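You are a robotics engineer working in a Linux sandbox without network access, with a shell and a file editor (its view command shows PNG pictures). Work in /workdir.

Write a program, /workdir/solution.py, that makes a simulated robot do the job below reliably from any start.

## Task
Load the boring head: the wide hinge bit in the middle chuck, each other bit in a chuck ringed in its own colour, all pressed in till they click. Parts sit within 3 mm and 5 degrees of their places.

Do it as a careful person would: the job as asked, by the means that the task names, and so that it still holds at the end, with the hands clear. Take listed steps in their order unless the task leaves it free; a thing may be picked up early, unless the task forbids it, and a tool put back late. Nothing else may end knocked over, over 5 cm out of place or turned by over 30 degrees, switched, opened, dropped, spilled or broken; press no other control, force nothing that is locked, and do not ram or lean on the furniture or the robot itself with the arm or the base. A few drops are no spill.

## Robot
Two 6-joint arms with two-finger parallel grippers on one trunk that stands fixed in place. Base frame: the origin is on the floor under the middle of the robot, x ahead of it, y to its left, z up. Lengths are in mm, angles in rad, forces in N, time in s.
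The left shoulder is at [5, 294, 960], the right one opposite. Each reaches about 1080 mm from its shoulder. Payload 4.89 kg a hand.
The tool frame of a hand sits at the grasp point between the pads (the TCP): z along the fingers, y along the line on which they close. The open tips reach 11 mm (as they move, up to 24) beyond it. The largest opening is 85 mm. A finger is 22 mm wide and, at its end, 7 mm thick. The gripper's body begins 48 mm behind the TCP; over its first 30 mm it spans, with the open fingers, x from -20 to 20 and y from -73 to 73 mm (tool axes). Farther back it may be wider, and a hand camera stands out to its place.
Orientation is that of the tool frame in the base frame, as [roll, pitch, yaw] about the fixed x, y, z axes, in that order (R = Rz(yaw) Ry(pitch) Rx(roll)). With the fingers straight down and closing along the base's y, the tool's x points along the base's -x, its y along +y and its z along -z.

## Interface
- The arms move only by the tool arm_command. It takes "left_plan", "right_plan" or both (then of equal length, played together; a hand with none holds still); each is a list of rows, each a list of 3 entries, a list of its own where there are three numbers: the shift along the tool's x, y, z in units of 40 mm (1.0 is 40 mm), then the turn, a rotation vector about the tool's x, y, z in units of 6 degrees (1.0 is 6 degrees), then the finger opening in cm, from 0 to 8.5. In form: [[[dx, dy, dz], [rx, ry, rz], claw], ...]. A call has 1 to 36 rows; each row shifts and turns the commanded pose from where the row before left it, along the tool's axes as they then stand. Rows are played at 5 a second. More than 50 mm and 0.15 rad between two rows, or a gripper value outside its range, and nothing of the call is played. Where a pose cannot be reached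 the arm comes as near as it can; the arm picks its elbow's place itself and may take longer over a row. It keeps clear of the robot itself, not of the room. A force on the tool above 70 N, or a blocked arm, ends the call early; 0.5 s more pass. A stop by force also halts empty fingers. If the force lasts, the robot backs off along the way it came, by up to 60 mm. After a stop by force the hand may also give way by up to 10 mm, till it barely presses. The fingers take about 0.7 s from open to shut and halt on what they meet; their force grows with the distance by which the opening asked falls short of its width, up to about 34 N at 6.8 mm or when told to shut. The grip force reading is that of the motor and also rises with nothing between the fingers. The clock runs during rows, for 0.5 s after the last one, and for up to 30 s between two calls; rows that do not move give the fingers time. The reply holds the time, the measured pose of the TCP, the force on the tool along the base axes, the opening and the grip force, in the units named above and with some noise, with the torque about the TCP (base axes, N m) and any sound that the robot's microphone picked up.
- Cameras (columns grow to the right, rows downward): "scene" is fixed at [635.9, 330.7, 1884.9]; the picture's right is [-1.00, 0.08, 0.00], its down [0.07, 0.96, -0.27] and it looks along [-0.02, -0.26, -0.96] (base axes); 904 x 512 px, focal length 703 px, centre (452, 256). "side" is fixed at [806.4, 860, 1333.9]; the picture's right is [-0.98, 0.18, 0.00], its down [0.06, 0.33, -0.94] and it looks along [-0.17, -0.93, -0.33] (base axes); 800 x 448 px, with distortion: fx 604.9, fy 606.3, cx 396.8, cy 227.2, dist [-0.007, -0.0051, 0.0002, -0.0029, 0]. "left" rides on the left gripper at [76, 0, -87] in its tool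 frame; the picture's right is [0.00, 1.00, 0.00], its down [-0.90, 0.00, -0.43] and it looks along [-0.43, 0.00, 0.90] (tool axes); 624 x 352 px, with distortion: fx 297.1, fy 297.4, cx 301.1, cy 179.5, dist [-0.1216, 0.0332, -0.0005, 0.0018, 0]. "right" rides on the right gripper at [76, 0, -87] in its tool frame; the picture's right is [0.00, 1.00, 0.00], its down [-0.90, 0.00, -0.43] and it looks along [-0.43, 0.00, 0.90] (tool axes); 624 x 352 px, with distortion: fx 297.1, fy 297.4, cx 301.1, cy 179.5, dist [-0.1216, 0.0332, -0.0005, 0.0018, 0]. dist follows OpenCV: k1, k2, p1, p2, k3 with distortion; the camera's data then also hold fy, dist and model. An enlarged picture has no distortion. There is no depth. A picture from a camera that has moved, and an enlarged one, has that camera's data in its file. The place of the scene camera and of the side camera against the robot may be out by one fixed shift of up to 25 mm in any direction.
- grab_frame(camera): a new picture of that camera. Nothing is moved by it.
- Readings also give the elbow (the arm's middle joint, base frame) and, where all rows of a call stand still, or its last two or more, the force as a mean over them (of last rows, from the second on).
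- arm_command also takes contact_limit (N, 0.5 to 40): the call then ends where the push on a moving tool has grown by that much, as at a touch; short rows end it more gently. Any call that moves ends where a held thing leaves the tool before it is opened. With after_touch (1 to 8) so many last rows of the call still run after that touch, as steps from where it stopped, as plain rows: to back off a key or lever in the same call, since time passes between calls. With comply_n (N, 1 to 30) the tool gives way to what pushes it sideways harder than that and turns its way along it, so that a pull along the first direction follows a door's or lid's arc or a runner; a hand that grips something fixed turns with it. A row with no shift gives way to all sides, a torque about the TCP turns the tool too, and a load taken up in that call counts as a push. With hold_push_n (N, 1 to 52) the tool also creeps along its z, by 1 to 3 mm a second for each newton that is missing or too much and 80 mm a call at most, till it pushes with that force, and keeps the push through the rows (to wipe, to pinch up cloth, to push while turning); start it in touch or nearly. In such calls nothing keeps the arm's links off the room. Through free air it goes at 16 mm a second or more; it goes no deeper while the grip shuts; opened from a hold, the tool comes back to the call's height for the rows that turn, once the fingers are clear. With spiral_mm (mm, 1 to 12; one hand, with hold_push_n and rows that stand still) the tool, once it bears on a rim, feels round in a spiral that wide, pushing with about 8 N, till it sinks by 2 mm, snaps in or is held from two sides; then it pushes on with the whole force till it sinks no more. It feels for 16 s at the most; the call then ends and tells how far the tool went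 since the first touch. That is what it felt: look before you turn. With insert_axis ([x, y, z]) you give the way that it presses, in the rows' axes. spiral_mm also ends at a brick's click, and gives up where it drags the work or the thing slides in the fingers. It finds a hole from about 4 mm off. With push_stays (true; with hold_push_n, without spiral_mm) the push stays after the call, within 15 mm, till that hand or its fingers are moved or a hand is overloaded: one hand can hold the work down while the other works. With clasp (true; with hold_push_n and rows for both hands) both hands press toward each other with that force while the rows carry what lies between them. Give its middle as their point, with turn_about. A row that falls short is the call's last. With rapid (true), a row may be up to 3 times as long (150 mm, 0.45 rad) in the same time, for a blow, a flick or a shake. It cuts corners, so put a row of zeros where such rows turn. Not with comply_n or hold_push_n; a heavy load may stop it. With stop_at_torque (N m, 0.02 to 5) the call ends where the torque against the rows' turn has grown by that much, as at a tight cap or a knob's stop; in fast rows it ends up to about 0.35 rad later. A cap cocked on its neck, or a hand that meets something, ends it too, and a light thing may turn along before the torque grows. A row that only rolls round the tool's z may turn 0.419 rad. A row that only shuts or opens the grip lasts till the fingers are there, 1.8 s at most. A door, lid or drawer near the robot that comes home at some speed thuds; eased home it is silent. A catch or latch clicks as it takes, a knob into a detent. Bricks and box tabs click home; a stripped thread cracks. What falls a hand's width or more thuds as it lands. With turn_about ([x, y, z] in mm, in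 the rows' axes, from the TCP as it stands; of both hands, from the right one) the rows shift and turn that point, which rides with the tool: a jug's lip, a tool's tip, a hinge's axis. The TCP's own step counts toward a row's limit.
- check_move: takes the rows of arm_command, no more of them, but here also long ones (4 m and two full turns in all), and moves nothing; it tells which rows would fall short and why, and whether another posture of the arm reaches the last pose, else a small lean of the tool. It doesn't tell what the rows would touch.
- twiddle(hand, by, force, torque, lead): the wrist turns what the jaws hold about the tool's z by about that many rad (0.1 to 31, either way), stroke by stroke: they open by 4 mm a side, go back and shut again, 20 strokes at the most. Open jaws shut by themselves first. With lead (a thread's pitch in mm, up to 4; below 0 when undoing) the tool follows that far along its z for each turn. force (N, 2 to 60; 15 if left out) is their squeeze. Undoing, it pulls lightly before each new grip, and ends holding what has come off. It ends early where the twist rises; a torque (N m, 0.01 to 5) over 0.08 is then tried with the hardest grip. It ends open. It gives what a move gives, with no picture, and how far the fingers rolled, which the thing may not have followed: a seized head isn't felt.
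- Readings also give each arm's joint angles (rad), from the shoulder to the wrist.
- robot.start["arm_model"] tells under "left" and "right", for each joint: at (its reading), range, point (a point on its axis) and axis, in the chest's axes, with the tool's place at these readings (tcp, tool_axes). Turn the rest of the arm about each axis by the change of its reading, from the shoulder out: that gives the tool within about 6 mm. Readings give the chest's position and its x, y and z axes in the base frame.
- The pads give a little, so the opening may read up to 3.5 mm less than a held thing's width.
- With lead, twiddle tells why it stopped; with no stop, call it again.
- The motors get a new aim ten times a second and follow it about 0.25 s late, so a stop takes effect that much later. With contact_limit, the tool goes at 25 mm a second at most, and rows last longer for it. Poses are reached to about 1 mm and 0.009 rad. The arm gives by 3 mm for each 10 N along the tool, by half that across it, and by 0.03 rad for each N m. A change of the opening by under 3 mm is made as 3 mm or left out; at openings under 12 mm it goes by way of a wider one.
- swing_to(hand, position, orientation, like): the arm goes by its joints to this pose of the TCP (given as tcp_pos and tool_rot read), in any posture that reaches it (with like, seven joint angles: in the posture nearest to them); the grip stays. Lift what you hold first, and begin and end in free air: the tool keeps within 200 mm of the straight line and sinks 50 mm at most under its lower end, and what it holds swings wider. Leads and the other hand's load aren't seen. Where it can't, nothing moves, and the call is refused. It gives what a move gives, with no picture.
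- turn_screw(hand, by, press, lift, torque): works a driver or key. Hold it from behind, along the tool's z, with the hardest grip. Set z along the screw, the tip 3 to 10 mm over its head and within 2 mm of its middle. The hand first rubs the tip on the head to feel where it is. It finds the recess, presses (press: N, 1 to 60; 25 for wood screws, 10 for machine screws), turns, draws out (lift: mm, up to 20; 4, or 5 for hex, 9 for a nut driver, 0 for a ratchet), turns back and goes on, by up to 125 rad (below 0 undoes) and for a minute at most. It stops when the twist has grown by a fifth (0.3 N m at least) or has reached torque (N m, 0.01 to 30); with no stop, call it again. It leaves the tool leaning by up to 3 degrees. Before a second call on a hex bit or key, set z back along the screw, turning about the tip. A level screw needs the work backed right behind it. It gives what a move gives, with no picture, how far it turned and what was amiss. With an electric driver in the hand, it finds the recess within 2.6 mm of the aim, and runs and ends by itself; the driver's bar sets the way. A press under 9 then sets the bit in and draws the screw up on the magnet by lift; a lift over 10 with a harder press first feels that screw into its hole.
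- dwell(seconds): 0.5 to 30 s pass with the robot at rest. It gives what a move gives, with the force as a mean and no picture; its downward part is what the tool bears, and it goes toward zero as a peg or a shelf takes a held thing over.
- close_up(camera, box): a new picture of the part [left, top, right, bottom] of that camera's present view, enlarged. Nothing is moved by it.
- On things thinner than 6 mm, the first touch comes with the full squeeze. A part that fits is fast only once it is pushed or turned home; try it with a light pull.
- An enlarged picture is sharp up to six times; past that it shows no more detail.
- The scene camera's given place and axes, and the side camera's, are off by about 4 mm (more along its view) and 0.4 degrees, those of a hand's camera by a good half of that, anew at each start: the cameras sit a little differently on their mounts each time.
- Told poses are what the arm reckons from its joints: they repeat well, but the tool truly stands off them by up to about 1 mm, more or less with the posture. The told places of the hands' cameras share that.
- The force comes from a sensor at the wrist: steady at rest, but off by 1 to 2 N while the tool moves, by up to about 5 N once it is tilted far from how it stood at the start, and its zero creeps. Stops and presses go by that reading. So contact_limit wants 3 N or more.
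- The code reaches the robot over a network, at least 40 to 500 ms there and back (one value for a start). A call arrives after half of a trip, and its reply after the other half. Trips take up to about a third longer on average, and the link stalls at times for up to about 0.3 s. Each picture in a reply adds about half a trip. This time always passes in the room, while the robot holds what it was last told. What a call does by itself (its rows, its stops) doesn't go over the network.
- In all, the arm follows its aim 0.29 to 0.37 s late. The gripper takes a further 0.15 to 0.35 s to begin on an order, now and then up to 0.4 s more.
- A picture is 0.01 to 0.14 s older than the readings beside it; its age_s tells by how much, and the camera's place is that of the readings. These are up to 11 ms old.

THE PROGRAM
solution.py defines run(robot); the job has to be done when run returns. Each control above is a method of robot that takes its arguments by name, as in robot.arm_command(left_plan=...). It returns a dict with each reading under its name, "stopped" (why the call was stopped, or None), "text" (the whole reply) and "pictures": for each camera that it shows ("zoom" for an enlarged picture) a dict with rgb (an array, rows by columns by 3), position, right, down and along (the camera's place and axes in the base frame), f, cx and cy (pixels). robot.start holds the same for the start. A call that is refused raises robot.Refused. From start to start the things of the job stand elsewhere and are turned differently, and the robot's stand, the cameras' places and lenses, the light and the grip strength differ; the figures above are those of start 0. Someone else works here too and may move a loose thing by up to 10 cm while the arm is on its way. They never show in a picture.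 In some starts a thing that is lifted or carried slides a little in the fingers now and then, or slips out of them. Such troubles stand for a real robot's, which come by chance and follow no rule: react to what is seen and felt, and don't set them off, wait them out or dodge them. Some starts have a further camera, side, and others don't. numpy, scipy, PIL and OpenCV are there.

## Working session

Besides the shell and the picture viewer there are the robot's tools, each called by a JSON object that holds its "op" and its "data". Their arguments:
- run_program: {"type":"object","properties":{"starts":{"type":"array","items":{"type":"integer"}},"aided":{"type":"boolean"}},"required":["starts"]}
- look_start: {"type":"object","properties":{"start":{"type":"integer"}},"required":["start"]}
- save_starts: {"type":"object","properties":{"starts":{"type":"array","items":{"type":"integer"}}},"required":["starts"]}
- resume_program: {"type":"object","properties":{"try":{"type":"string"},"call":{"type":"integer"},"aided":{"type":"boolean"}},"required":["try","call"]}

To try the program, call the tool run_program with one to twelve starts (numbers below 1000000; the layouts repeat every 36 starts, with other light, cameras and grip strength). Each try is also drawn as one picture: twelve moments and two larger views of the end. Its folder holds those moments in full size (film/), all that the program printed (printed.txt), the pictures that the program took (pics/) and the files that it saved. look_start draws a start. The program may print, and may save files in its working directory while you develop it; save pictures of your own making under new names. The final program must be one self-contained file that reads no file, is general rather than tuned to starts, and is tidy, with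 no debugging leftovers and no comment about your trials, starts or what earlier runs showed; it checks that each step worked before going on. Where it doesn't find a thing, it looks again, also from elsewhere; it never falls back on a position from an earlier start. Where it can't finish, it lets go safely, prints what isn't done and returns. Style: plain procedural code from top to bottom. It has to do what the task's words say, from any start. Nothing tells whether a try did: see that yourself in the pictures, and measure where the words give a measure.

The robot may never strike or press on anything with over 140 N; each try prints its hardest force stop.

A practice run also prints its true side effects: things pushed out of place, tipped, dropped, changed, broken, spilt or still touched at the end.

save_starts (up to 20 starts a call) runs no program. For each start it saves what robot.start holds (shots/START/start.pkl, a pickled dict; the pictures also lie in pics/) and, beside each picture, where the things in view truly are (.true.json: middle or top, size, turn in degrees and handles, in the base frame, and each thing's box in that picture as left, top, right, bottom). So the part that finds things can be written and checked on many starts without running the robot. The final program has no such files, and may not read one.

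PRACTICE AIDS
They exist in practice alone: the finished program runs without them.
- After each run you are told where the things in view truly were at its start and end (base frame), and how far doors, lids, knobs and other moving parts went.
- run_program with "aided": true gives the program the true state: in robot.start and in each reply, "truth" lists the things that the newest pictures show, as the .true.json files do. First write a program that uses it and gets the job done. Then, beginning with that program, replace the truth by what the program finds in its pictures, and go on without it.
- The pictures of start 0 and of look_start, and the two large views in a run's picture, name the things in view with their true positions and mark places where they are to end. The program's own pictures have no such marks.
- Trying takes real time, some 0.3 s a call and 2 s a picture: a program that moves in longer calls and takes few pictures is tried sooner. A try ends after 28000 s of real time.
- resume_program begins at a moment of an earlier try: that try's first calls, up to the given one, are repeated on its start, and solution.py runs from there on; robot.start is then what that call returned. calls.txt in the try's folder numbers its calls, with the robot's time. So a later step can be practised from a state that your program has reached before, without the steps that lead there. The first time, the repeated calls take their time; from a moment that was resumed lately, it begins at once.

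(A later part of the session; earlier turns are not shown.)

{"op": "run_program", "data": {"starts": [1,2,3,4], "aided": true}}

```text
start 1: the program ran to its end; ended at 290 s after 112 calls; force stops 0; side effects: head bit is still touched; picture: runs/010_start1/film.png
truly, at the start (base frame, mm): red dowel bit middle [711.0, 97.0, 949.0], turned -43.0 degrees; black dowel bit middle [617.0, -4.0, 949.0], turned -43.0 degrees; red dowel bit middle [680.0, 63.0, 949.0], turned -43.0 degrees; hinge bit middle [838.0, 87.0, 915.0], turned -52.0 degrees; red dowel bit middle [586.0, -37.0, 949.0], turned -43.0 degrees; black dowel bit middle [743.0, 131.0, 949.0], turned -43.0 degrees; red dowel bit middle [649.0, 30.0, 949.0], turned -43.0 degrees; bit block middle [680.0, 63.0, 915.0], turned -133.0 degrees; bench dog middle [790.0, -265.0, 898.0], turned -45.0 degrees
truly, at the end (base frame, mm): red dowel bit middle [681.0, -111.0, 1007.0], turned -35.0 degrees; black dowel bit middle [794.0, 3.0, 1007.0], turned -33.0 degrees; red dowel bit middle [727.0, -65.0, 1007.0], turned -49.0 degrees; hinge bit middle [874.0, 146.0, 932.0], turned -167.0 degrees; red dowel bit middle [817.0, 25.0, 1007.0], turned -48.0 degrees; black dowel bit middle [704.0, -88.0, 1007.0], turned -53.0 degrees; red dowel bit middle [772.0, -20.0, 1007.0], turned -32.0 degrees; walnut peg middle [1025.0, 42.0, 905.0], turned 43.0 degrees; walnut peg middle [1001.0, 18.0, 905.0], turned 43.0 degrees; walnut peg middle [1050.0, 67.0, 905.0], turned 43.0 degrees; walnut peg middle [1075.0, 92.0, 905.0], turned 43.0 degrees; bit block middle [680.0, 63.0, 915.0], turned -133.0 degrees; ash rail middle [1174.0, 184.0, 909.0], turned 47.0 degrees; yellow parts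 tray middle [849.0, -113.0, 917.0], turned 45.0 degrees; bored rail middle [1124.0, -7.0, 915.0], turned -135.0 degrees; bench dog middle [858.0, -197.0, 898.0], turned -45.0 degrees
rray([862.3,  59.9, 905.9])), (0.74, array([811.9, 127.9, 905.9])), (0.74, array([840.2,  47.6, 905.9])), (0.73, array([807.1,  27.2, 905.9]))]
   fit #95 hinge share 0.60 foot [863.   58.6 909.4] moved [ 0.6 -1.2  3.5] turned 6.6 head 128 slope 5.5 TRUTH hinge err [ 0.9  2.5 -1.8] tilt 84
PLAN left w35 axis [-0.9  0.  -0.5] pick az-47/t25 -6.2 total -13.3 
PLAN left w12 axis [0. 1. 0.] pick az158/t6 -3.5 total -16.3 to [869.7 108.9 905.9] h80
   #97 t252 l rows 25 at [ 833.3  113.4 1026.3] az159/t6 err [-0.7 -0.2  0.1] F [-0.4  0.2  0.3] w 51.1/0  
   fit #98 hinge share 0.74 foot [862.5  56.8 910.1] moved [-0.5 -1.8  0.7] turned 0.6 head 127 slope 5.1 TRUTH hinge err [ 0.7  0.9 -1.4] tilt 84
   #99 t254 l rows 2 at [830.5 114.4 992.3] az156/t6 err [ 0.1  0.5 -0.5] F [-0.2  0.2  0.3] w 26.3/0  
   #100 t258 l rows 8 at [826.1 115.6 948.1] az161/t6 err [ 0.1 -0.   0.1] F [0.1 0.2 0.1] w 26.3/0 contact_limit 
   #101 t260 l rows 0 at [826.2 115.6 948.1] az161/t6 err  F [0.2 0.1 0.1] w 11.9/25  
   #102 t262 l rows 3 at [826.2 115.8 968.3] az160/t6 err [0.  0.2 0.2] F [ 0.4  0.2 -1.7] w 11.9/25  
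   #103 t266 l rows 14 at [877.7 173.3 970.7] az26/t17 err [-0.4  0.1 -0.2] F [-0.5  0.7 -1.8] w 11.9/25  
   #104 t269 l rows 13 at [878.6 172.6 948.7] az27/t18 err [ 0.5 -0.6  3.8] F [-1.6  0.5 -0.6] w 11.9/24 contact_limit stopped in row 14 (left hand): the force on the tool changed by as much as was asked; the commanded pose now lies on the row's line, as far along as the tool got
   #105 t272 l rows 0 at [878.7 172.7 949. ] az27/t18 err  F [-1.1  0.3  0.1] w 26.3/0  
   #106 t274 l rows 4 at [867.7 167.7 987.3] az27/t18 err [-0.1  0.6  0.2] F [-0.9  0.7 -0.7] w 26.3/0  
PLAN left w35 axis [-0.6  0.  -0.8] pick az-100/t39 -5.1 total -9.6 
   #107 t280 l rows 23 at [ 895.3  255.3 1014.6] az-100/t40 err [-0.5 -0.   0. ] F [ 2.4 -1.8 -1.1] w 74.5/0  
   fit #108 hinge share 0.78 foot [868.  108.4 903.9] moved [-1.7 -0.5 -2. ] turned 1.1 head 81 slope 10.2 TRUTH hinge err [ 1.   0.6 -1.2] tilt 80
   #109 t283 l rows 3 at [885.7 215.  961. ] az-99/t40 err [ 0.8 -0.2 -0.2] F [ 2.4 -1.5 -0.8] w 49.7/0  
   #110 t286 l rows 8 at [880.3 186.9 926.5] az-99/t40 err [-0.1  0.2 -0.2] F [ 2.2 -1.5 -1.1] w 49.7/0 contact_limit 
   #111 t288 l rows 0 at [880.2 187.1 926.6] az-99/t40 err  F [ 2.  -1.1 -0.7] w 34.9/25  
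   #112 t290 l rows 3 at [880.3 187.1 946.6] az-99/t40 err [0.1 0.  0. ] F [ 2.2 -1.9 -2.9] w 34.9/24  
trouble: no clear way for the hand
END calls 112 real 323

start 2: the program ran to its end; ended at 142 s after 63 calls; force stops 0; side effects: head bit is still touched; picture: runs/010_start2/film.png
truly, at the start (base frame, mm): red dowel bit middle [691.0, 67.0, 949.0], turned -45.0 degrees; black dowel bit middle [594.0, -31.0, 949.0], turned -45.0 degrees; red dowel bit middle [659.0, 34.0, 949.0], turned -45.0 degrees; hinge bit middle [856.0, 154.0, 912.0], turned -95.0 degrees; red dowel bit middle [562.0, -64.0, 949.0], turned -45.0 degrees; black dowel bit middle [723.0, 100.0, 949.0], turned -45.0 degrees; red dowel bit middle [626.0, 2.0, 949.0], turned -45.0 degrees; bit block middle [659.0, 34.0, 915.0], turned -135.0 degrees; bench dog middle [790.0, -265.0, 898.0], turned -45.0 degrees
truly, at the end (base frame, mm): red dowel bit middle [691.0, 67.0, 949.0], turned -45.0 degrees; black dowel bit middle [793.0, 2.0, 1045.0], turned -48.0 degrees; red dowel bit middle [659.0, 34.0, 949.0], turned -45.0 degrees; hinge bit middle [856.0, 154.0, 912.0], turned -95.0 degrees; red dowel bit middle [817.0, 25.0, 1007.0], turned -50.0 degrees; black dowel bit middle [723.0, 100.0, 949.0], turned -45.0 degrees; red dowel bit middle [626.0, 2.0, 949.0], turned -45.0 degrees; bit block middle [659.0, 34.0, 915.0], turned -135.0 degrees; yellow parts tray middle [849.0, -113.0, 917.0], turned 45.0 degrees; bench dog middle [858.0, -197.0, 898.0], turned -45.0 degrees; walnut peg middle [1001.0, 18.0, 905.0], turned 43.0 degrees; walnut peg middle [1025.0, 42.0, 905.0], turned 43.0 degrees; bench dog middle [790.0, -265.0, 898.0], turned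 -45.0 degrees; brass knob middle [990.0, -190.0, 918.0], turned -35.0 degrees; walnut peg middle [1050.0, 67.0, 905.0], turned 43.0 degrees; brass knob middle [940.0, -240.0, 918.0], turned 161.0 degrees
21 slope 89.5 TRUTH black err [ 3.1  2.8 -2. ] tilt 2
   #48 t106 r rows 1 at [ 784.3   -1.6 1066.9] az20/t32 err [-0.5 -0.  -0.1] F [0.4 0.4 0.7] w 7.2/40  
   #49 t108 r rows 2 at [ 784.5   -1.7 1058.5] az20/t33 err [-0.3 -0.1  0.5] F [-0.6  0.7  0.9] w 7.2/40  
   #50 t116 r rows 0 at [ 787.2    0.3 1040.6] az21/t33 err  F [-0.4  0.8  2.9] w 7.2/40 hold_push_n,spiral_mm,insert_axis the right tool went since the first touch: [2.8, 2.2, -13.5] | stopped in row 5 (right hand): it sank and bears again, or is held from two sides; the commanded pose is now the measured one
   #51 t117 r rows 4 at [ 787.3   -0.  1070.4] az21/t33 err [ 0.1 -0.3 -0.2] F [ 0.5  0.4 -0.3] w 7.2/40  
   #52 t119 r rows 6 at [ 785.4   -1.3 1075. ] az20/t33 err [0.6 0.3 0. ] F [ 0.7  1.  -0.5] w 7.2/40  
   fit #53 black share 0.68 foot [ 795.1    2.7 1005.9] moved [-0.1 -0.2 -0. ] turned 0.7 head 26 slope 89.2 TRUTH black err [ 3.6  2.9 -2.8] tilt 2
   #54 t121 r rows 1 at [ 783.2   -2.  1067.1] az21/t33 err [-0.9 -0.2  0.2] F [-0.2  0.3  0.1] w 7.2/40  
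   #55 t122 r rows 2 at [ 784.3   -2.2 1057.4] az20/t34 err [ 0.2 -0.4 -0.5] F [-0.5  0.1  0.9] w 7.2/41  
   #56 t128 r rows 0 at [ 786.2   -0.2 1042.4] az21/t34 err  F [0.8 0.7 3.5] w 7.2/40 hold_push_n,spiral_mm,insert_axis the right tool went since the first touch: [2.0, 1.8, -11.7] | stopped in row 5 (right hand): it sank and bears again, or is held from two sides; the commanded pose is now the measured one
   #57 t130 r rows 4 at [ 786.3   -0.2 1071.6] az21/t35 err [ 0.1  0.  -0.8] F [ 0.2  0.3 -0.1] w 7.2/40  
   #58 t132 r rows 6 at [ 783.5   -1.8 1075.4] az20/t33 err [-0.6 -0.1  0.5] F [0.8 0.7 0.6] w 7.2/40  
   fit #59 black share 0.68 foot [ 793.8    2.5 1006.6] moved [-0.3  0.1  0.1] turned 0.1 head 50 slope 89.9 TRUTH black err [ 3.8  2.5 -2.1] tilt 3
   #60 t133 r rows 1 at [ 784.6   -2.  1066.8] az20/t33 err [ 0.3 -0.3  0. ] F [0.1 0.  0.7] w 7.2/40  
   #61 t135 r rows 2 at [ 784.8   -1.5 1057.8] az20/t34 err [0.5 0.2 0. ] F [0.1 0.7 2.1] w 7.2/39  
   #62 t140 r rows 0 at [ 786.5   -0.4 1042.6] az22/t34 err  F [-2.2  0.3  3.2] w 7.2/40 hold_push_n,spiral_mm,insert_axis the right tool went since the first touch: [2.1, 1.3, -11.2] | stopped in row 5 (right hand): it sank and bears again, or is held from two sides; the commanded pose is now the measured one
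   #63 t142 r rows 4 at [ 786.5   -0.8 1072.1] az21/t35 err [ 0.  -0.4 -0.5] F [ 0.1  0.8 -0.6] w 7.2/40  
trouble: the bit did not click in
END calls 63 real 181

start 3: the program ran to its end; ended at 130 s after 57 calls; force stops 0; side effects: head bit is still touched; picture: runs/010_start3/film.png
truly, at the start (base frame, mm): red dowel bit middle [711.0, 113.0, 949.0], turned -43.0 degrees; black dowel bit middle [616.0, 12.0, 949.0], turned -43.0 degrees; red dowel bit middle [679.0, 79.0, 949.0], turned -43.0 degrees; hinge bit middle [816.0, 210.0, 912.0], turned 174.0 degrees; red dowel bit middle [585.0, -22.0, 949.0], turned -43.0 degrees; black dowel bit middle [742.0, 146.0, 949.0], turned -43.0 degrees; red dowel bit middle [648.0, 45.0, 949.0], turned -43.0 degrees; bit block middle [679.0, 79.0, 915.0], turned -133.0 degrees; bench dog middle [720.0, -265.0, 898.0], turned -45.0 degrees
truly, at the end (base frame, mm): red dowel bit middle [711.0, 113.0, 949.0], turned -43.0 degrees; black dowel bit middle [723.0, 2.0, 1042.0], turned -38.0 degrees; red dowel bit middle [679.0, 79.0, 949.0], turned -43.0 degrees; hinge bit middle [816.0, 210.0, 912.0], turned 174.0 degrees; red dowel bit middle [746.0, 25.0, 1007.0], turned -43.0 degrees; black dowel bit middle [742.0, 146.0, 949.0], turned -43.0 degrees; red dowel bit middle [648.0, 45.0, 949.0], turned -43.0 degrees; bit block middle [679.0, 79.0, 915.0], turned -133.0 degrees; yellow parts tray middle [778.0, -113.0, 917.0], turned 45.0 degrees; bench dog middle [788.0, -197.0, 898.0], turned -45.0 degrees; walnut peg middle [930.0, 18.0, 905.0], turned 43.0 degrees; walnut peg middle [955.0, 42.0, 905.0], turned 43.0 degrees; bench dog middle [720.0, -265.0, 898.0], turned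 -45.0 degrees; brass knob middle [919.0, -190.0, 918.0], turned -35.0 degrees; walnut peg middle [979.0, 67.0, 905.0], turned 43.0 degrees; brass knob middle [870.0, -240.0, 918.0], turned 161.0 degrees
 28 slope 89.3 TRUTH black err [ 1.6  0.5 -1.2] tilt 1
   #42 t96 r rows 1 at [ 715.9   -1.9 1067.1] az30/t32 err [-0.6  0.5 -0.4] F [ 0.   0.  -0.4] w 7.1/38  
   #43 t98 r rows 2 at [ 716.9   -2.3 1059. ] az30/t32 err [0.4 0.1 0.5] F [ 0.3 -0.3 -0.3] w 7.1/38  
   #44 t105 r rows 0 at [ 716.8   -1.5 1040.9] az30/t32 err  F [1.3 1.  2.3] w 7.1/38 hold_push_n,spiral_mm,insert_axis the right tool went since the first touch: [0.1, 0.4, -7.7] | stopped in row 5 (right hand): it sank and bears again, or is held from two sides; the commanded pose is now the measured one
   #45 t106 r rows 4 at [ 717.    -1.5 1070.1] az30/t32 err [ 0.2  0.  -0.8] F [ 0.4  0.1 -0.8] w 7.1/38  
   #46 t108 r rows 6 at [ 716.5   -2.3 1075.3] az30/t32 err [-0.   0.1 -0.2] F [ 0.7  0.5 -0.7] w 7.1/38  
   fit #47 black share 0.79 foot [ 724.1    1.9 1006.5] moved [-0.  -0.5 -0. ] turned 0.1 head -126 slope 89.7 TRUTH black err [ 2.   0.8 -1.2] tilt 2
   #48 t110 r rows 1 at [ 716.4   -2.4 1068. ] az30/t31 err [-0.2 -0.6  0.5] F [ 0.   0.  -0.2] w 7.1/38  
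   #49 t112 r rows 2 at [ 717.1   -1.7 1057.9] az30/t32 err [ 0.5  0.1 -0.6] F [ 0.1  0.4 -0.5] w 7.1/38  
   #50 t116 r rows 0 at [ 716.6   -1.2 1039.4] az30/t32 err  F [1.8 0.6 2. ] w 7.1/38 hold_push_n,spiral_mm,insert_axis the right tool went since the first touch: [-0.2, 0.4, -8.3] | stopped in row 5 (right hand): it sank and bears again, or is held from two sides; the commanded pose is now the measured one
   #51 t117 r rows 4 at [ 717.1   -0.9 1069.3] az30/t32 err [ 0.5  0.3 -0.1] F [ 0.2  0.2 -1.1] w 7.1/38  
   #52 t119 r rows 6 at [ 716.7   -2.  1075.4] az30/t31 err [ 0.1 -0.1 -0.1] F [ 0.1  0.4 -0.8] w 7.1/38  
   fit #53 black share 0.78 foot [ 723.9    2.1 1006.5] moved [0.  0.4 0. ] turned 0.2 head 35 slope 89.5 TRUTH black err [ 2.2  1.2 -1.2] tilt 1
   #54 t121 r rows 1 at [ 716.8   -2.  1067.6] az30/t32 err [0.4 0.3 0.1] F [ 0.6  0.3 -0.6] w 7.1/38  
   #55 t122 r rows 2 at [ 715.9   -2.6 1058.7] az30/t32 err [-0.5 -0.3  0.2] F [ 0.1  0.5 -0.3] w 7.1/38  
   #56 t128 r rows 0 at [ 716.8   -1.9 1039.5] az30/t33 err  F [0.8 0.6 0.6] w 7.1/38 hold_push_n,spiral_mm,insert_axis the right tool went since the first touch: [1.1, 1.1, -15.6] | stopped in row 5 (right hand): it sank and bears again, or is held from two sides; the commanded pose is now the measured one
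   #57 t130 r rows 4 at [ 717.1   -1.7 1070. ] az30/t33 err [0.3 0.2 0.5] F [-0.1  0.1 -0.5] w 7.1/38  
trouble: the bit did not click in
END calls 57 real 164

start 4: the program ran to its end; ended at 377 s after 151 calls; force stops 0; side effects: none; picture: runs/010_start4/film.png
truly, at the start (base frame, mm): red dowel bit middle [708.0, 213.0, 949.0], turned -42.0 degrees; black dowel bit middle [615.0, 111.0, 949.0], turned -42.0 degrees; red dowel bit middle [677.0, 179.0, 949.0], turned -42.0 degrees; hinge bit middle [813.0, 251.0, 912.0], turned 164.0 degrees; red dowel bit middle [584.0, 77.0, 949.0], turned -42.0 degrees; black dowel bit middle [738.0, 247.0, 949.0], turned -42.0 degrees; red dowel bit middle [646.0, 145.0, 949.0], turned -42.0 degrees; bit block middle [677.0, 179.0, 915.0], turned -132.0 degrees
truly, at the end (base frame, mm): red dowel bit middle [708.0, 213.0, 949.0], turned -42.0 degrees; black dowel bit middle [794.0, 144.0, 1007.0], turned -101.0 degrees; red dowel bit middle [677.0, 179.0, 949.0], turned -42.0 degrees; hinge bit middle [750.0, 99.0, 1006.0], turned 165.0 degrees; red dowel bit middle [584.0, 77.0, 949.0], turned -42.0 degrees; black dowel bit middle [704.0, 54.0, 1007.0], turned -23.0 degrees; red dowel bit middle [646.0, 145.0, 949.0], turned -42.0 degrees
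6.9] az26/t10 err  F [-0.2  0.6  0.5] w 11.9/26  
   #133 t320 l rows 3 at [837.5 263.9 966.5] az26/t10 err [ 0.1  0.  -0.4] F [ 0.2  0.4 -1.3] w 11.9/26  
   #134 t325 l rows 20 at [804.4 341.5 968.1] az70/t12 err [-0.1 -0.2 -0.8] F [-0.9  0.9 -0.9] w 11.9/27  
   #135 t328 l rows 13 at [804.3 342.5 947.3] az71/t12 err [-0.2  0.8  4.4] F [-0.6  0.8 -0.9] w 11.9/27 contact_limit stopped in row 13 (left hand): the force on the tool changed by as much as was asked; the commanded pose now lies on the row's line, as far along as the tool got
   #136 t330 l rows 0 at [804.3 342.5 947.3] az71/t12 err  F [-0.6  0.9  0.1] w 26.4/0  
   #137 t332 l rows 4 at [801.6 334.3 986.4] az70/t12 err [ 0.  -0.3 -0. ] F [-0.6  0.8  0. ] w 26.4/0  
PLAN left w35 axis [-0.6  0.  -0.8] pick az-79/t39 -4.9 total -8.3 
   #138 t338 l rows 22 at [ 796.6  425.6 1013.4] az-79/t39 err [ 0.1  0.3 -0.1] F [ 1.2 -2.5  0.3] w 73.9/0  
   fit #139 hinge share 0.75 foot [824.7 279.6 903.2] moved [ 0.8  0.4 -1.7] turned 5.9 head 94 slope 10.1 TRUTH hinge err [ 1.   0.2 -2. ] tilt 80
   #140 t340 l rows 3 at [816.7 386.7 960.3] az-86/t40 err [-0.3 -0.8 -0. ] F [ 0.5 -2.3  0.6] w 48.7/0  
   #141 t342 l rows 8 at [818.4 359.3 925.4] az-86/t40 err [-0.7  0.6 -0.4] F [ 1.  -2.1  0.8] w 48.7/0 contact_limit 
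   #142 t344 l rows 0 at [818.3 359.4 925.6] az-86/t40 err  F [ 0.8 -2.4  1. ] w 33.9/27  
   #143 t346 l rows 3 at [818.7 359.1 945.3] az-86/t40 err [ 0.4 -0.3 -0.3] F [ 0.8 -2.3 -1.2] w 33.9/27  
   #144 t352 l rows 30 at [ 742.6  104.4 1089.9] az-30/t40 err [0.1 0.5 0.6] F [ 3.1 -0.4 -0.1] w 33.9/26  
   fit #145 hinge share 0.64 foot [ 749.   100.5 1007.3] moved [-0.6  0.1 -0.6] turned 0.2 head 37 slope 89.8 TRUTH hinge err [ 2.2 -1.5  0.6] tilt 0
   #146 t354 l rows 1 at [ 743.   102.7 1081.7] az-30/t40 err [-0.1 -0.7 -0.1] F [ 3.6 -0.6  0.2] w 33.9/26  
   #147 t355 l rows 2 at [ 744.2  103.3 1073. ] az-29/t40 err [ 1.1 -0.1  0.2] F [ 3.2 -0.7  0.1] w 33.9/27  
   #148 t368 l rows 0 at [ 747.6  100.5 1008.8] az-31/t49 err  F [ 0.9  2.1 21.1] w 17.1/27 hold_push_n,spiral_mm,insert_axis the left tool went since the first touch: [4.2, -3.5, -61.0] | heard: snap
   #149 t370 l rows 0 at [ 747.7  100.2 1009. ] az-31/t49 err  F [ 3.3 -1.8  3.8] w 49.6/0  
   #150 t371 l rows 4 at [ 723.4  114.3 1024.1] az-31/t48 err [  1.7  -1.4 -11.1] F [ 4.1 -0.8  1.2] w 49.6/0  
   #151 t377 l rows 23 at [ 401.6  449.7 1261.1] az141/t0 err [1.6 0.3 1. ] F [-0.6  0.   0. ] w 49.6/0  
END calls 151 real 426
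```

```bash
cd /workdir; cut -c1-260 runs/010_start2/printed.txt | head -62; echo; cut -c1-260 runs/010_start3/printed.txt | head -48
```

```text
   #1 t4 r rows 14 at [ 400.1 -449.5 1259.9] az142/t0 err [ 0.  -0.1 -0.1] F [0.1 0.5 0.1] w 85.1/0  
   #2 t7 l rows 14 at [ 399.6  449.  1260.2] az-8/t0 err [-0.5 -0.4  0.2] F [ 0.  -0.3 -0.1] w 85.1/0  
   head #4 [ 744.3  -50.1 1002.1] 45.09 share 0.94
   #5 t15 l rows 25 at [ 704.2  -33.1 1128.1] az-26/t15 err [ 0.1  0.4 -1.2] F [ 0.7  0.6 -0.1] w 85.1/0  
   fingers #6 [ 0.8 -1.5 -1.3] 0.82
   head #7 [750.8 -43.5 987.1] 45.00 share 0.72
   #8 t22 l rows 25 at [ 401.1  449.8 1261.8] az90/t0 err [1.  0.4 1.8] F [ 0.2 -0.4 -0.1] w 85.1/0  
   #9 t27 r rows 22 at [ 703.6  -72.  1129.3] az19/t15 err [ 1.2 -1.4 -0. ] F [ 0.1 -0.6  0. ] w 85.1/0  
   fingers #10 [-1.7  0.1  4.8] 0.83
   head #11 [749.8 -42.1 984. ] 45.19 share 0.42
   #12 t31 r rows 15 at [ 726.3 -134.2 1111.8] az75/t30 err [-0.   0.6 -0.1] F [ 0.2  0.9 -0.4] w 85.1/0  
   fingers #13 [ 0.5  0.3 -0.3] 0.92
   head #14 [749.6 -40.7 985. ] 44.65 share 0.42
   #15 t38 r rows 23 at [ 679.7   -6.1 1111.6] az-35/t30 err [ 0.2 -0.1 -0.3] F [ 0.7 -0.1  1.6] w 85.1/0  
   fingers #16 [-0.6  0.6  0.4] 0.82
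   head #17 [749.5 -42.7 986. ] 45.15 share 0.63
HEAD (array([749.5, -42.7, 986. ]), np.float64(0.7880820345058841)) ['red', 'black', 'red', 'hinge', 'red', 'black', 'red'] {'scene': array([  5.3,   7.4, -16.2]), 'right': array([-1.8,  0.9,  4.9]), 'left': array([ 0.8, -1.5, -1.3]), 'side': array([0., 0., 0.
   #18 t44 r rows 24 at [ 399.6 -449.4 1260.5] az-175/t0 err [-0.5  0.   0.5] F [ 0.1  0.2 -0.4] w 85.1/0  
RACK (array([656.5,  35.3, 929. ]), np.float64(0.8028514559173916)) [('red', array([560.7, -64. , 909. ])), ('black', array([592.6, -30.9, 909. ])), ('red', array([624.6,   2.2, 909. ])), ('red', array([656.5,  35.3, 909. ])), ('red', array([688.5,  68.4, 909.
LOAD 6 call 20 real 58
PLAN right w8 axis [-0.5  0.  -0.9] pick az25/t30 -2.7 total -5.6 
   #21 t53 r rows 21 at [ 530.9  -78.6 1023.9] az25/t30 err [ 1.3 -0.1 -0.1] F [0.  0.7 0. ] w 47.2/0  
   fit #22 red share 0.47 foot [562.8 -62.3 909. ] moved [2.1 1.7 0. ] turned 0.0 head 0 slope 90.0 TRUTH red d err [ 0.8  1.7 -0.7] tilt 0
   #23 t54 r rows 1 at [ 536.5  -74.7 1016.2] az24/t30 err [0.6 0.1 0.2] F [-0.8  0.   1.1] w 22.1/0  
   #24 t57 r rows 8 at [556.  -66.  977.2] az25/t30 err [-0.3 -0.7  0.1] F [-0.2  0.7  0.2] w 22.1/0 contact_limit 
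   #25 t59 r rows 0 at [556.  -66.  977.2] az25/t30 err  F [-0.3  0.3  0.1] w 7.7/40  
   #26 t60 r rows 4 at [ 556.2  -65.9 1006.8] az25/t30 err [ 0.2  0.1 -0.4] F [ 0.5  0.7 -0.1] w 7.7/40  
   #27 t64 r rows 16 at [ 809.9   23.1 1075.1] az20/t30 err [-0.6  0.2  1. ] F [-0.1  0.2 -0.1] w 7.7/40  
   fit #28 red share 0.74 foot [ 816.9   26.5 1007.6] moved [0.  0.7 0.6] turned 1.1 head 18 slope 89.2 TRUTH red d err [ 1.5  1.7 -1.1] tilt 0
   #29 t66 r rows 1 at [ 808.9   20.8 1066. ] az20/t31 err [-0.4 -0.8  0.7] F [-0.1  0.4  0.3] w 7.7/40  
   #30 t67 r rows 2 at [ 809.9   21.9 1055.7] az20/t31 err [ 0.6  0.3 -0.6] F [-0.3  1.   0.4] w 7.7/40  
   #31 t73 r rows 0 at [ 810.3   23.9 1034.1] az19/t32 err  F [-2.7  0.   2.1] w 7.7/40 hold_push_n,spiral_mm,insert_axis the right tool went since the first touch: [0.6, 2.0, -20.0] | heard: snap | stopped in row 5 (right hand): it sank and bears again, or is
   #32 t75 r rows 0 at [ 811.    23.8 1033.1] az19/t32 err  F [0.  0.5 1.1] w 22.4/0  
   #33 t77 r rows 4 at [ 790.4   16.7 1067.5] az19/t32 err [-0.8 -0.2  0.4] F [0.5 0.2 0.3] w 22.4/0  
LOAD 5 call 33 real 95
PLAN right w8 axis [-0.5  0.  -0.9] pick az25/t30 -2.7 total -5.6 
   #34 t81 r rows 14 at [ 561.9  -45.2 1024.1] az26/t30 err [0.3 0.2 0.1] F [1.  0.6 0. ] w 47.2/0  
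   fit #35 black share 0.50 foot [595.1 -29.5 909. ] moved [2.4 1.4 0. ] turned 0.0 head 0 slope 90.0 TRUTH black err [ 1.1  1.5 -0.7] tilt 0
   #36 t83 r rows 1 at [ 568.5  -42.3 1016. ] az25/t30 err [ 0.3 -0.2 -0. ] F [-0.1  0.5  1.2] w 22.4/0  
   #37 t85 r rows 8 at [589.4 -33.2 977.5] az24/t30 err [ 0.8 -0.6  0.4] F [0.2 0.3 0.7] w 22.4/0 contact_limit 
   #38 t88 r rows 0 at [589.4 -33.2 977.5] az24/t30 err  F [0.3 0.6 0.6] w 7.2/40  
   #39 t89 r rows 4 at [ 589.   -33.4 1007.6] az24/t30 err [-0.4 -0.2  0.1] F [-0.3  0.7 -0.1] w 7.2/40  
   #40 t92 r rows 13 at [ 788.7   -1.4 1073.6] az35/t30 err [-0.1  0.1 -0.5] F [-0.4  0.8 -0.4] w 7.2/40  
   fit #41 black share 0.71 foot [ 794.4    3.7 1004.1] moved [-0.2  1.1 -1.3] turned 2.1 head 35 slope 87.9 TRUTH black err [ 2.6  3.5 -2.6] tilt 0
   #42 t94 r rows 1 at [ 786.5   -3.6 1066.3] az35/t32 err [-0.4  0.3 -0.8] F [0.4 0.9 0.6] w 7.2/40  
   #43 t95 r rows 2 at [ 787.    -3.3 1059. ] az35/t32 err [0.1 0.6 0.9] F [0.2 0.2 0.8] w 7.2/40  
   #44 t101 r rows 0 at [ 788.    -2.3 1040.5] az36/t33 err  F [-1.8  1.1  1.4] w 7.2/40 hold_push_n,spiral_mm,insert_axis the right tool went since the first touch: [1.3, 1.4, -13.7] | stopped in row 5 (right hand): it sank and bears again, or is held from tw
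   #45 t103 r rows 4 at [ 788.4   -2.5 1070. ] az36/t34 err [ 0.4 -0.2 -0.5] F [ 0.3  1.  -0.5] w 7.2/40  
   #46 t105 r rows 8 at [ 785.5   -1.4 1074.8] az20/t32 err [ 0.   0.3 -0.3] F [-0.1  0.3  0.2] w 7.2/40  
   fit #47 black share 0.66 foot [ 794.8    2.6 1005.7] moved [-0.1 -0.4 -0. ] turned 0.7 head 21 slope 89.5 TRUTH black err [ 3.1  2.8 -2. ] tilt 2
   #48 t106 r rows 1 at [ 784.3   -1.6 1066.9] az20/t32 err [-0.5 -0.  -0.1] F [0.4 0.4 0.7] w 7.2/40  
   #49 t108 r rows 2 at [ 784.5   -1.7 1058.5] az20/t33 err [-0.3 -0.1  0.5] F [-0.6  0.7  0.9] w 7.2/40  
   #50 t116 r rows 0 at [ 787.2    0.3 1040.6] az21/t33 err  F [-0.4  0.8  2.9] w 7.2/40 hold_push_n,spiral_mm,insert_axis the right tool went since the first touch: [2.8, 2.2, -13.5] | stopped in row 5 (right hand): it sank and bears again, or is held from tw
   #51 t117 r rows 4 at [ 787.3   -0.  1070.4] az21/t33 err [ 0.1 -0.3 -0.2] F [ 0.5  0.4 -0.3] w 7.2/40  
   #52 t119 r rows 6 at [ 785.4   -1.3 1075. ] az20/t33 err [0.6 0.3 0. ] F [ 0.7  1.  -0.5] w 7.2/40  
   fit #53 black share 0.68 foot [ 795.1    2.7 1005.9] moved [-0.1 -0.2 -0. ] turned 0.7 head 26 slope 89.2 TRUTH black err [ 3.6  2.9 -2.8] tilt 2
   #54 t121 r rows 1 at [ 783.2   -2.  1067.1] az21/t33 err [-0.9 -0.2  0.2] F [-0.2  0.3  0.1] w 7.2/40  
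   #55 t122 r rows 2 at [ 784.3   -2.2 1057.4] az20/t34 err [ 0.2 -0.4 -0.5] F [-0.5  0.1  0.9] w 7.2/41  
   #56 t128 r rows 0 at [ 786.2   -0.2 1042.4] az21/t34 err  F [0.8 0.7 3.5] w 7.2/40 hold_push_n,spiral_mm,insert_axis the right tool went since the first touch: [2.0, 1.8, -11.7] | stopped in row 5 (right hand): it sank and bears again, or is held from two s
   #57 t130 r rows 4 at [ 786.3   -0.2 1071.6] az21/t35 err [ 0.1  0.  -0.8] F [ 0.2  0.3 -0.1] w 7.2/40  
   #58 t132 r rows 6 at [ 783.5   -1.8 1075.4] az20/t33 err [-0.6 -0.1  0.5] F [0.8 0.7 0.6] w 7.2/40  
   fit #59 black share 0.68 foot [ 793.8    2.5 1006.6] moved [-0.3  0.1  0.1] turned 0.1 head 50 slope 89.9 TRUTH black err [ 3.8  2.5 -2.1] tilt 3

   #1 t4 r rows 16 at [ 399.9 -449.7 1259.6] az-61/t0 err [-0.1 -0.3 -0.5] F [ 0.1  0.7 -0.6] w 85.3/0  
   #2 t8 l rows 15 at [ 399.4  449.3 1260.4] az-152/t0 err [-0.6 -0.1  0.3] F [ 0.1 -0.5 -0.4] w 85.3/0  
   head #4 [ 674.9  -30.7 1004.1] 44.71 share 0.95
   #5 t16 l rows 23 at [ 631.2  -13.5 1128.4] az-24/t15 err [ 0.1  0.  -0.9] F [-0.5  0.8 -0.5] w 85.3/0  
   fingers #6 [-0.8  0.7  3.5] 0.87
   head #7 [679.2 -42.9 986. ] 45.25 share 0.90
   #8 t22 l rows 23 at [ 400.   449.5 1259.4] az-39/t0 err [ 0.   0.1 -0.7] F [ 0.4 -0.4 -0.2] w 85.3/0  
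   #9 t28 r rows 22 at [ 654.8  -42.  1136.7] az23/t5 err [ 1.4 -0.1  1.1] F [0.1 0.  0. ] w 85.3/0  
   fingers #10 [-0.7  0.3  4.4] 0.91
   head #11 [678.8 -43.2 986.6] 45.01 share 0.81
HEAD (array([678.8, -43.2, 986.6]), np.float64(0.7856404118504909)) ['red', 'black', 'red', 'hinge', 'red', 'black', 'red'] {'scene': array([  3.9, -12.4, -17.4]), 'right': array([-0.7,  0.3,  4.4]), 'left': array([-0.8,  0.7,  3.5]), 'side': array([0., 0., 0.
   #12 t34 r rows 22 at [ 399.1 -448.6 1260.3] az-90/t0 err [-0.9  0.8  0.2] F [ 0.4  0.5 -0.2] w 85.3/0  
RACK (array([682.8,  76.8, 929.6]), np.float64(0.8028514559173916)) [('red', array([587. , -22.4, 909.6])), ('black', array([618.9,  10.7, 909.6])), ('red', array([650.9,  43.8, 909.6])), ('red', array([682.8,  76.8, 909.6])), ('red', array([714.8, 109.9, 909.
LOAD 6 call 14 real 42
PLAN right w8 axis [-0.5  0.  -0.9] pick az25/t30 -2.7 total -5.5 
   #15 t42 r rows 22 at [ 556.2  -37.1 1025.8] az25/t30 err [ 0.3 -0.2  1.2] F [ 0.1 -0.3 -0.1] w 47.3/0  
   fit #16 red share 0.49 foot [585.7 -21.5 909.6] moved [-1.3  1.   0. ] turned 0.0 head 0 slope 90.0 TRUTH red d err [ 0.7  0.5 -0.1] tilt 0
   #17 t44 r rows 1 at [ 559.4  -33.7 1016.8] az25/t30 err [0.6 0.3 0.1] F [ 0.  -0.4  0.2] w 22.4/0  
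   #18 t47 r rows 8 at [578.8 -24.2 977.7] az26/t30 err [-0.4  0.3 -0. ] F [ 0.2 -0.3  0.5] w 22.1/0 contact_limit 
   #19 t49 r rows 0 at [578.8 -24.2 977.6] az26/t30 err  F [ 0.2 -0.2  0.3] w 7.1/38  
   #20 t50 r rows 4 at [ 578.9  -24.1 1007.6] az26/t30 err [0.1 0.1 0. ] F [ 0.   0.7 -1. ] w 7.1/38  
   #21 t54 r rows 12 at [ 740.7   21.7 1074.9] az25/t30 err [ 0.5 -0.   0.2] F [-0.2  0.4 -0.8] w 7.1/38  
   fit #22 red share 0.74 foot [ 748.6   25.  1005.9] moved [ 1.5  0.6 -0.8] turned 0.3 head 56 slope 89.4 TRUTH red d err [ 1.8  0.3 -1.8] tilt 0
   #23 t56 r rows 1 at [ 738.7   20.6 1067.2] az25/t30 err [ 0.3 -0.3 -0.3] F [ 0.1 -0.1 -0.6] w 7.1/38  
   #24 t57 r rows 2 at [ 738.2   21.5 1058.2] az25/t30 err [-0.2  0.6 -0.3] F [-0.2 -0.2 -0.2] w 7.1/38  
   #25 t64 r rows 0 at [ 739.6   21.3 1034.3] az26/t32 err  F [0.6 0.5 2.3] w 7.1/38 hold_push_n,spiral_mm,insert_axis the right tool went since the first touch: [1.9, 0.2, -20.2] | heard: snap | stopped in row 5 (right hand): it sank and bears again, or is he
   #26 t66 r rows 0 at [ 739.7   21.3 1034.3] az26/t32 err  F [ 0.7 -0.3  0.5] w 22.4/0  
   #27 t68 r rows 4 at [ 721.3   11.8 1067.6] az26/t32 err [ 0.5 -0.4 -0.7] F [ 0.2  0.1 -0.5] w 22.4/0  
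LOAD 5 call 27 real 78
PLAN right w8 axis [-0.5  0.  -0.9] pick az25/t30 -2.7 total -5.6 
   #28 t71 r rows 10 at [ 588.    -3.2 1024.9] az25/t30 err [0.1 0.6 0.3] F [0.4 0.4 0.1] w 47.3/0  
   fit #29 black share 0.52 foot [617.3  11.9 909.6] moved [-1.7  1.2  0. ] turned 0.0 head 0 slope 90.0 TRUTH black err [ 1.3 -0.1 -0.1] tilt 0
   #30 t74 r rows 1 at [ 590.    -0.7 1016.3] az25/t30 err [-0.3 -0.  -0.4] F [-0.1  0.   0.5] w 22.4/0  
   #31 t76 r rows 8 at [611.2   9.2 978.3] az25/t30 err [0.5 0.4 0.6] F [ 0.1 -0.3  0.2] w 22.4/0 contact_limit 
   #32 t79 r rows 0 at [611.2   9.2 978.3] az25/t30 err  F [-0.2  0.2  0. ] w 7.1/38  
   #33 t80 r rows 4 at [ 611.2    9.1 1008.5] az25/t30 err [ 0.  -0.1  0.2] F [ 0.   0.1 -1.3] w 7.1/38  
   #34 t83 r rows 10 at [ 718.5   -1.7 1074.9] az35/t30 err [0.3 0.3 0.2] F [ 0.1  0.8 -0.7] w 7.1/38  
   fit #35 black share 0.77 foot [ 723.9    2.  1005.8] moved [-0.4 -0.4 -0.9] turned 1.2 head 29 slope 88.7 TRUTH black err [ 1.7  0.5 -0.9] tilt 0
   #36 t85 r rows 1 at [ 717.6   -2.5 1067.6] az35/t31 err [ 0.3 -0.1  0.1] F [ 0.2  0.3 -0.6] w 7.1/38  
   #37 t86 r rows 2 at [ 716.8   -2.  1058.5] az35/t32 err [-0.5  0.4 -0. ] F [ 0.3 -0.1 -0.4] w 7.1/38  
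   #38 t91 r rows 0 at [ 717.3   -2.5 1039.7] az36/t32 err  F [1.1 1.  2.9] w 7.1/38 hold_push_n,spiral_mm,insert_axis the right tool went since the first touch: [0.2, -0.6, -8.5] | stopped in row 5 (right hand): it sank and bears again, or is held from two si
   #39 t93 r rows 4 at [ 718.    -2.9 1069.3] az36/t33 err [ 0.7 -0.4 -0.4] F [ 0.1  0.1 -1. ] w 7.1/38  
   #40 t95 r rows 6 at [ 717.3   -1.9 1075.4] az30/t31 err [ 0.4 -0.1 -0.1] F [ 0.4  0.1 -0.6] w 7.1/37  
   fit #41 black share 0.76 foot [ 724.1    2.2 1006.5] moved [-0.1  0.3 -0. ] turned 0.5 head 28 slope 89.3 TRUTH black err [ 1.6  0.5 -1.2] tilt 1
   #42 t96 r rows 1 at [ 715.9   -1.9 1067.1] az30/t32 err [-0.6  0.5 -0.4] F [ 0.   0.  -0.4] w 7.1/38  
   #43 t98 r rows 2 at [ 716.9   -2.3 1059. ] az30/t32 err [0.4 0.1 0.5] F [ 0.3 -0.3 -0.3] w 7.1/38  
   #44 t105 r rows 0 at [ 716.8   -1.5 1040.9] az30/t32 err  F [1.3 1.  2.3] w 7.1/38 hold_push_n,spiral_mm,insert_axis the right tool went since the first touch: [0.1, 0.4, -7.7] | stopped in row 5 (right hand): it sank and bears again, or is held from two si
   #45 t106 r rows 4 at [ 717.    -1.5 1070.1] az30/t32 err [ 0.2  0.  -0.8] F [ 0.4  0.1 -0.8] w 7.1/38  
```

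```bash
cd /workdir; grep -v "rows [1-9]" runs/010_start4/printed.txt | cut -c1-250 | grep -v "rows 0.*F .* w [0-9.]*/[0-9]* *$"
```

```text
   head #4 [757.3  95.5 991.5] 44.99 share 0.96
   fingers #6 [ 1.7 -1.4  0.9] 0.79
   head #7 [750.6  98.5 987. ] 45.02 share 0.79
   fingers #10 [-2.5 -1.6 -1.9] 0.97
   head #11 [750.2 100.3 985.7] 45.06 share 0.51
   fingers #13 [ 0.6 -0.6 -0.1] 0.84
   head #14 [749.  101.2 986.4] 45.12 share 0.58
   fingers #16 [-0.2  0.9 -0.5] 0.94
   head #17 [749.8  99.6 987.2] 45.01 share 0.86
HEAD (array([749.8,  99.6, 987.2]), np.float64(0.7855079063002948)) ['red', 'black', 'red', 'hinge', 'red', 'black', 'red'] {'scene': array([-7.4,  4.1, -4.3]), 'right': array([-2.1, -1.3, -2.5]), 'left': array([ 1.7, -1.4,  0.9]), 'side': array([0.,
RACK (array([677.8, 182.6, 930.2]), np.float64(0.8552113334772214)) [('red', array([587.3,  78.5, 910.2])), ('black', array([617.5, 113.2, 910.2])), ('red', array([647.7, 147.9, 910.2])), ('red', array([677.8, 182.6, 910.2])), ('red', array([708. , 2
LOAD 6 call 20 real 54
PLAN left w8 axis [-0.5  0.  -0.9] pick az-20/t30 -2.7 total -6.2 
   fit #22 red share 0.41 foot [585.1  76.1 910.2] moved [-2.2 -2.4  0. ] turned 0.0 head 0 slope 90.0 TRUTH red d err [ 1.1 -0.9  0.5] tilt 0
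trouble: the red bit is not where it was
RACK (array([677.8, 182.6, 930.2]), np.float64(0.8552113334772214)) [('red', array([587.3,  78.5, 910.2])), ('black', array([617.5, 113.2, 910.2])), ('red', array([647.7, 147.9, 910.2])), ('red', array([677.8, 182.6, 910.2])), ('red', array([708. , 2
LOAD 6 call 26 real 73
PLAN left w8 axis [-0.5  0.  -0.9] pick az-20/t30 -2.7 total -5.5 
   fit #28 red share 0.40 foot [585.1  75.9 910.2] moved [-2.3 -2.6  0. ] turned 0.0 head 0 slope 90.0 TRUTH red d err [ 1.1 -1.1  0.5] tilt 0
trouble: the red bit is not where it was
RACK (array([677.8, 182.6, 930.2]), np.float64(0.8552113334772214)) [('red', array([587.3,  78.5, 910.2])), ('black', array([617.5, 113.2, 910.2])), ('red', array([647.7, 147.9, 910.2])), ('red', array([677.8, 182.6, 910.2])), ('red', array([708. , 2
LOAD 6 call 32 real 94
PLAN left w8 axis [-0.5  0.  -0.9] pick az-20/t30 -2.7 total -5.5 
   fit #34 red share 0.42 foot [585.3  75.9 910.2] moved [-2.1 -2.6  0. ] turned 0.0 head 0 slope 90.0 TRUTH red d err [ 1.3 -1.1  0.5] tilt 0
trouble: the red bit is not where it was
RACK (array([677.8, 182.6, 930.2]), np.float64(0.8552113334772214)) [('red', array([587.3,  78.5, 910.2])), ('black', array([617.5, 113.2, 910.2])), ('red', array([647.7, 147.9, 910.2])), ('red', array([677.8, 182.6, 910.2])), ('red', array([708. , 2
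LOAD 5 call 38 real 111
PLAN left w8 axis [-0.5  0.  -0.9] pick az50/t30 -3.2 total -6.0 
   fit #40 black share 0.45 foot [616.7 112.  910.2] moved [-0.8 -1.2  0. ] turned 0.0 head 0 slope 90.0 TRUTH black err [1.7 1.  0.5] tilt 0
trouble: the black bit is not where it was
RACK (array([677.8, 182.6, 930.2]), np.float64(0.8552113334772214)) [('red', array([587.3,  78.5, 910.2])), ('black', array([617.5, 113.2, 910.2])), ('red', array([647.7, 147.9, 910.2])), ('red', array([677.8, 182.6, 910.2])), ('red', array([708. , 2
LOAD 5 call 44 real 129
PLAN left w8 axis [-0.5  0.  -0.9] pick az50/t30 -3.2 total -6.0 
   fit #46 black share 0.45 foot [616.7 111.9 910.2] moved [-0.8 -1.3  0. ] turned 0.0 head 0 slope 90.0 TRUTH black err [1.7 0.9 0.5] tilt 0
   fit #52 black share 0.78 foot [ 796.7  144.8 1006.2] moved [ 1.9 -0.4 -1.1] turned 0.1 head 37 slope 89.7 TRUTH black err [ 3.8 -1.1 -1.5] tilt 0
   #55 t132 l rows 0 at [ 787.9  145.  1033.6] az-9/t32 err  F [3.7 0.8 3.2] w 8.1/26 hold_push_n,spiral_mm,insert_axis the left tool went since the first touch: [2.5, -2.0, -21.6] | heard: snap | stopped in row 5 (left hand): it sank and bears again
LOAD 4 call 57 real 164
PLAN left w8 axis [-0.5  0.  -0.9] pick az-20/t30 -2.7 total -5.8 
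   fit #59 red share 0.40 foot [585.   76.1 910.2] moved [-2.3 -2.4  0. ] turned 0.0 head 0 slope 90.0 TRUTH red d err [ 1.  -0.9  0.5] tilt 0
trouble: the red bit is not where it was
RACK (array([677.8, 182.6, 930.2]), np.float64(0.8552113334772214)) [('black', array([795.1, 144.9, 967.2])), ('red', array([587.3,  78.5, 910.2])), ('red', array([647.7, 147.9, 910.2])), ('red', array([677.8, 182.6, 910.2])), ('red', array([708. , 2
LOAD 4 call 63 real 179
PLAN left w8 axis [-0.5  0.  -0.9] pick az-20/t30 -2.7 total -5.8 
   fit #65 red share 0.40 foot [585.   75.8 910.2] moved [-2.3 -2.7  0. ] turned 0.0 head 0 slope 90.0 TRUTH red d err [ 1.  -1.2  0.5] tilt 0
trouble: the red bit is not where it was
RACK (array([677.8, 182.6, 930.2]), np.float64(0.8552113334772214)) [('black', array([795.1, 144.9, 967.2])), ('red', array([587.3,  78.5, 910.2])), ('red', array([647.7, 147.9, 910.2])), ('red', array([677.8, 182.6, 910.2])), ('red', array([708. , 2
LOAD 4 call 69 real 197
PLAN left w8 axis [-0.5  0.  -0.9] pick az-20/t30 -2.7 total -5.8 
   fit #71 red share 0.40 foot [584.9  76.2 910.2] moved [-2.4 -2.3  0. ] turned 0.0 head 0 slope 90.0 TRUTH red d err [ 0.9 -0.8  0.5] tilt 0
trouble: the red bit is not where it was
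RACK (array([677.8, 182.6, 930.2]), np.float64(0.8552113334772214)) [('black', array([795.1, 144.9, 967.2])), ('red', array([587.3,  78.5, 910.2])), ('red', array([647.7, 147.9, 910.2])), ('red', array([677.8, 182.6, 910.2])), ('red', array([708. , 2
LOAD 2 call 75 real 213
PLAN left w8 axis [-0.5  0.  -0.9] pick az-20/t30 -2.7 total -5.5 
   fit #77 red share 0.41 foot [584.9  76.3 910.2] moved [-2.4 -2.2  0. ] turned 0.0 head 0 slope 90.0 TRUTH red d err [ 0.9 -0.7  0.5] tilt 0
trouble: the red bit is not where it was
RACK (array([677.8, 182.6, 930.2]), np.float64(0.8552113334772214)) [('black', array([795.1, 144.9, 967.2])), ('red', array([587.3,  78.5, 910.2])), ('red', array([647.7, 147.9, 910.2])), ('red', array([677.8, 182.6, 910.2])), ('red', array([708. , 2
LOAD 2 call 81 real 227
PLAN left w8 axis [-0.5  0.  -0.9] pick az-20/t30 -2.7 total -5.5 
   fit #83 red share 0.39 foot [585.   76.1 910.2] moved [-2.3 -2.4  0. ] turned 0.0 head 0 slope 90.0 TRUTH red d err [ 1.  -0.9  0.5] tilt 0
trouble: the red bit is not where it was
RACK (array([677.8, 182.6, 930.2]), np.float64(0.8552113334772214)) [('black', array([795.1, 144.9, 967.2])), ('red', array([587.3,  78.5, 910.2])), ('red', array([647.7, 147.9, 910.2])), ('red', array([677.8, 182.6, 910.2])), ('red', array([708. , 2
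LOAD 2 call 87 real 242
PLAN left w8 axis [-0.5  0.  -0.9] pick az-20/t30 -2.7 total -5.5 
   fit #89 red share 0.42 foot [585.5  75.9 910.2] moved [-1.9 -2.6  0. ] turned 0.0 head 0 slope 90.0 TRUTH red d err [ 1.5 -1.1  0.5] tilt 0
trouble: the red bit is not where it was
RACK (array([677.8, 182.6, 930.2]), np.float64(0.8552113334772214)) [('black', array([795.1, 144.9, 967.2])), ('red', array([587.3,  78.5, 910.2])), ('red', array([647.7, 147.9, 910.2])), ('red', array([677.8, 182.6, 910.2])), ('red', array([708. , 2
LOAD 1 call 93 real 257
PLAN left w8 axis [-0.5  0.  -0.9] pick az-40/t30 -3.4 total -6.2 
   fit #95 black share 0.48 foot [739.2 246.2 910.2] moved [ 1.  -5.8  0. ] turned 0.0 head 0 slope 90.0 TRUTH black err [ 1.2 -0.8  0.5] tilt 0
   fit #101 black share 0.75 foot [ 705.8   53.7 1006.8] moved [ 1.9 -1.  -1.1] turned 0.3 head -45 slope 89.7 TRUTH black err [ 4.  -1.4 -1.9] tilt 0
   #104 t249 l rows 0 at [ 698.4   55.6 1033.5] az-20/t32 err  F [2.6 0.8 3.5] w 8.1/27 hold_push_n,spiral_mm,insert_axis the left tool went since the first touch: [3.0, -2.5, -21.1] | heard: snap | stopped in row 5 (left hand): it sank and bears aga
LOAD 0 call 106 real 296
PLAN left w8 axis [-0.5  0.  -0.9] pick az-20/t30 -2.7 total -5.8 
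   fit #108 red share 0.39 foot [585.   76.  910.2] moved [-2.4 -2.5  0. ] turned 0.0 head 0 slope 90.0 TRUTH red d err [ 1.  -1.   0.5] tilt 0
trouble: the red bit is not where it was
RACK (array([678.8, 181.6, 930.2]), np.float64(0.8377580409572782)) [('black', array([795.1, 144.9, 967.2])), ('black', array([704.6,  54.4, 967.2])), ('red', array([586.5,  79.1, 910.2])), ('black', array([617.3, 113.3, 910.2])), ('red', array([648.
LOAD 0 call 112 real 313
PLAN left w8 axis [-0.5  0.  -0.9] pick az-20/t30 -2.7 total -5.8 
   fit #114 red share 0.39 foot [584.9  76.1 910.2] moved [-1.6 -3.   0. ] turned 0.0 head 0 slope 90.0 TRUTH red d err [ 0.9 -0.9  0.5] tilt 0
trouble: the red bit is not where it was
RACK (array([678.8, 181.6, 930.2]), np.float64(0.8377580409572782)) [('black', array([795.1, 144.9, 967.2])), ('black', array([704.6,  54.4, 967.2])), ('red', array([586.5,  79.1, 910.2])), ('black', array([617.3, 113.3, 910.2])), ('red', array([648.
LOAD 0 call 118 real 328
PLAN left w8 axis [-0.5  0.  -0.9] pick az-20/t30 -2.7 total -5.8 
   fit #120 red share 0.40 foot [585.   75.9 910.2] moved [-1.5 -3.2  0. ] turned 0.0 head 0 slope 90.0 TRUTH red d err [ 1.  -1.1  0.5] tilt 0
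trouble: the red bit is not where it was
RACK (array([678.8, 181.6, 930.2]), np.float64(0.8377580409572782)) [('black', array([795.1, 144.9, 967.2])), ('black', array([704.6,  54.4, 967.2])), ('red', array([586.5,  79.1, 910.2])), ('black', array([617.3, 113.3, 910.2])), ('red', array([648.
LOAD 3 call 124 real 342
   lying [(0.85, array([780. , 237.5, 904.9])), (0.76, array([491.5,  98.2, 904.9])), (0.75, array([482.3, 196.9, 904.9])), (0.73, array([780.3, 168. , 904.9]))]
   fit #126 hinge share 0.58 foot [778.4 238.  905.3] moved [-1.6  0.6  0.4] turned 3.1 head 20 slope 8.4 TRUTH hinge err [ 1.9  0.5 -1. ] tilt 80
PLAN left w35 axis [-0.9  0.  -0.5] pick az-146/t22 -9.3 total -14.2 
PLAN left w12 axis [0. 1. 0.] pick az26/t8 -2.9 total -14.2 to [823.9 279.1 904.9] h100
   fit #129 hinge share 0.66 foot [777.3 236.6 903.4] moved [-1.1 -1.5 -1.8] turned 1.1 head 20 slope 9.5 TRUTH hinge err [ 0.8 -1.2 -2. ] tilt 80
PLAN left w35 axis [-0.6  0.  -0.8] pick az-79/t39 -4.9 total -8.3 
   fit #139 hinge share 0.75 foot [824.7 279.6 903.2] moved [ 0.8  0.4 -1.7] turned 5.9 head 94 slope 10.1 TRUTH hinge err [ 1.   0.2 -2. ] tilt 80
   fit #145 hinge share 0.64 foot [ 749.   100.5 1007.3] moved [-0.6  0.1 -0.6] turned 0.2 head 37 slope 89.8 TRUTH hinge err [ 2.2 -1.5  0.6] tilt 0
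   #148 t368 l rows 0 at [ 747.6  100.5 1008.8] az-31/t49 err  F [ 0.9  2.1 21.1] w 17.1/27 hold_push_n,spiral_mm,insert_axis the left tool went since the first touch: [4.2, -3.5, -61.0] | heard: snap
END calls 151 real 426
```

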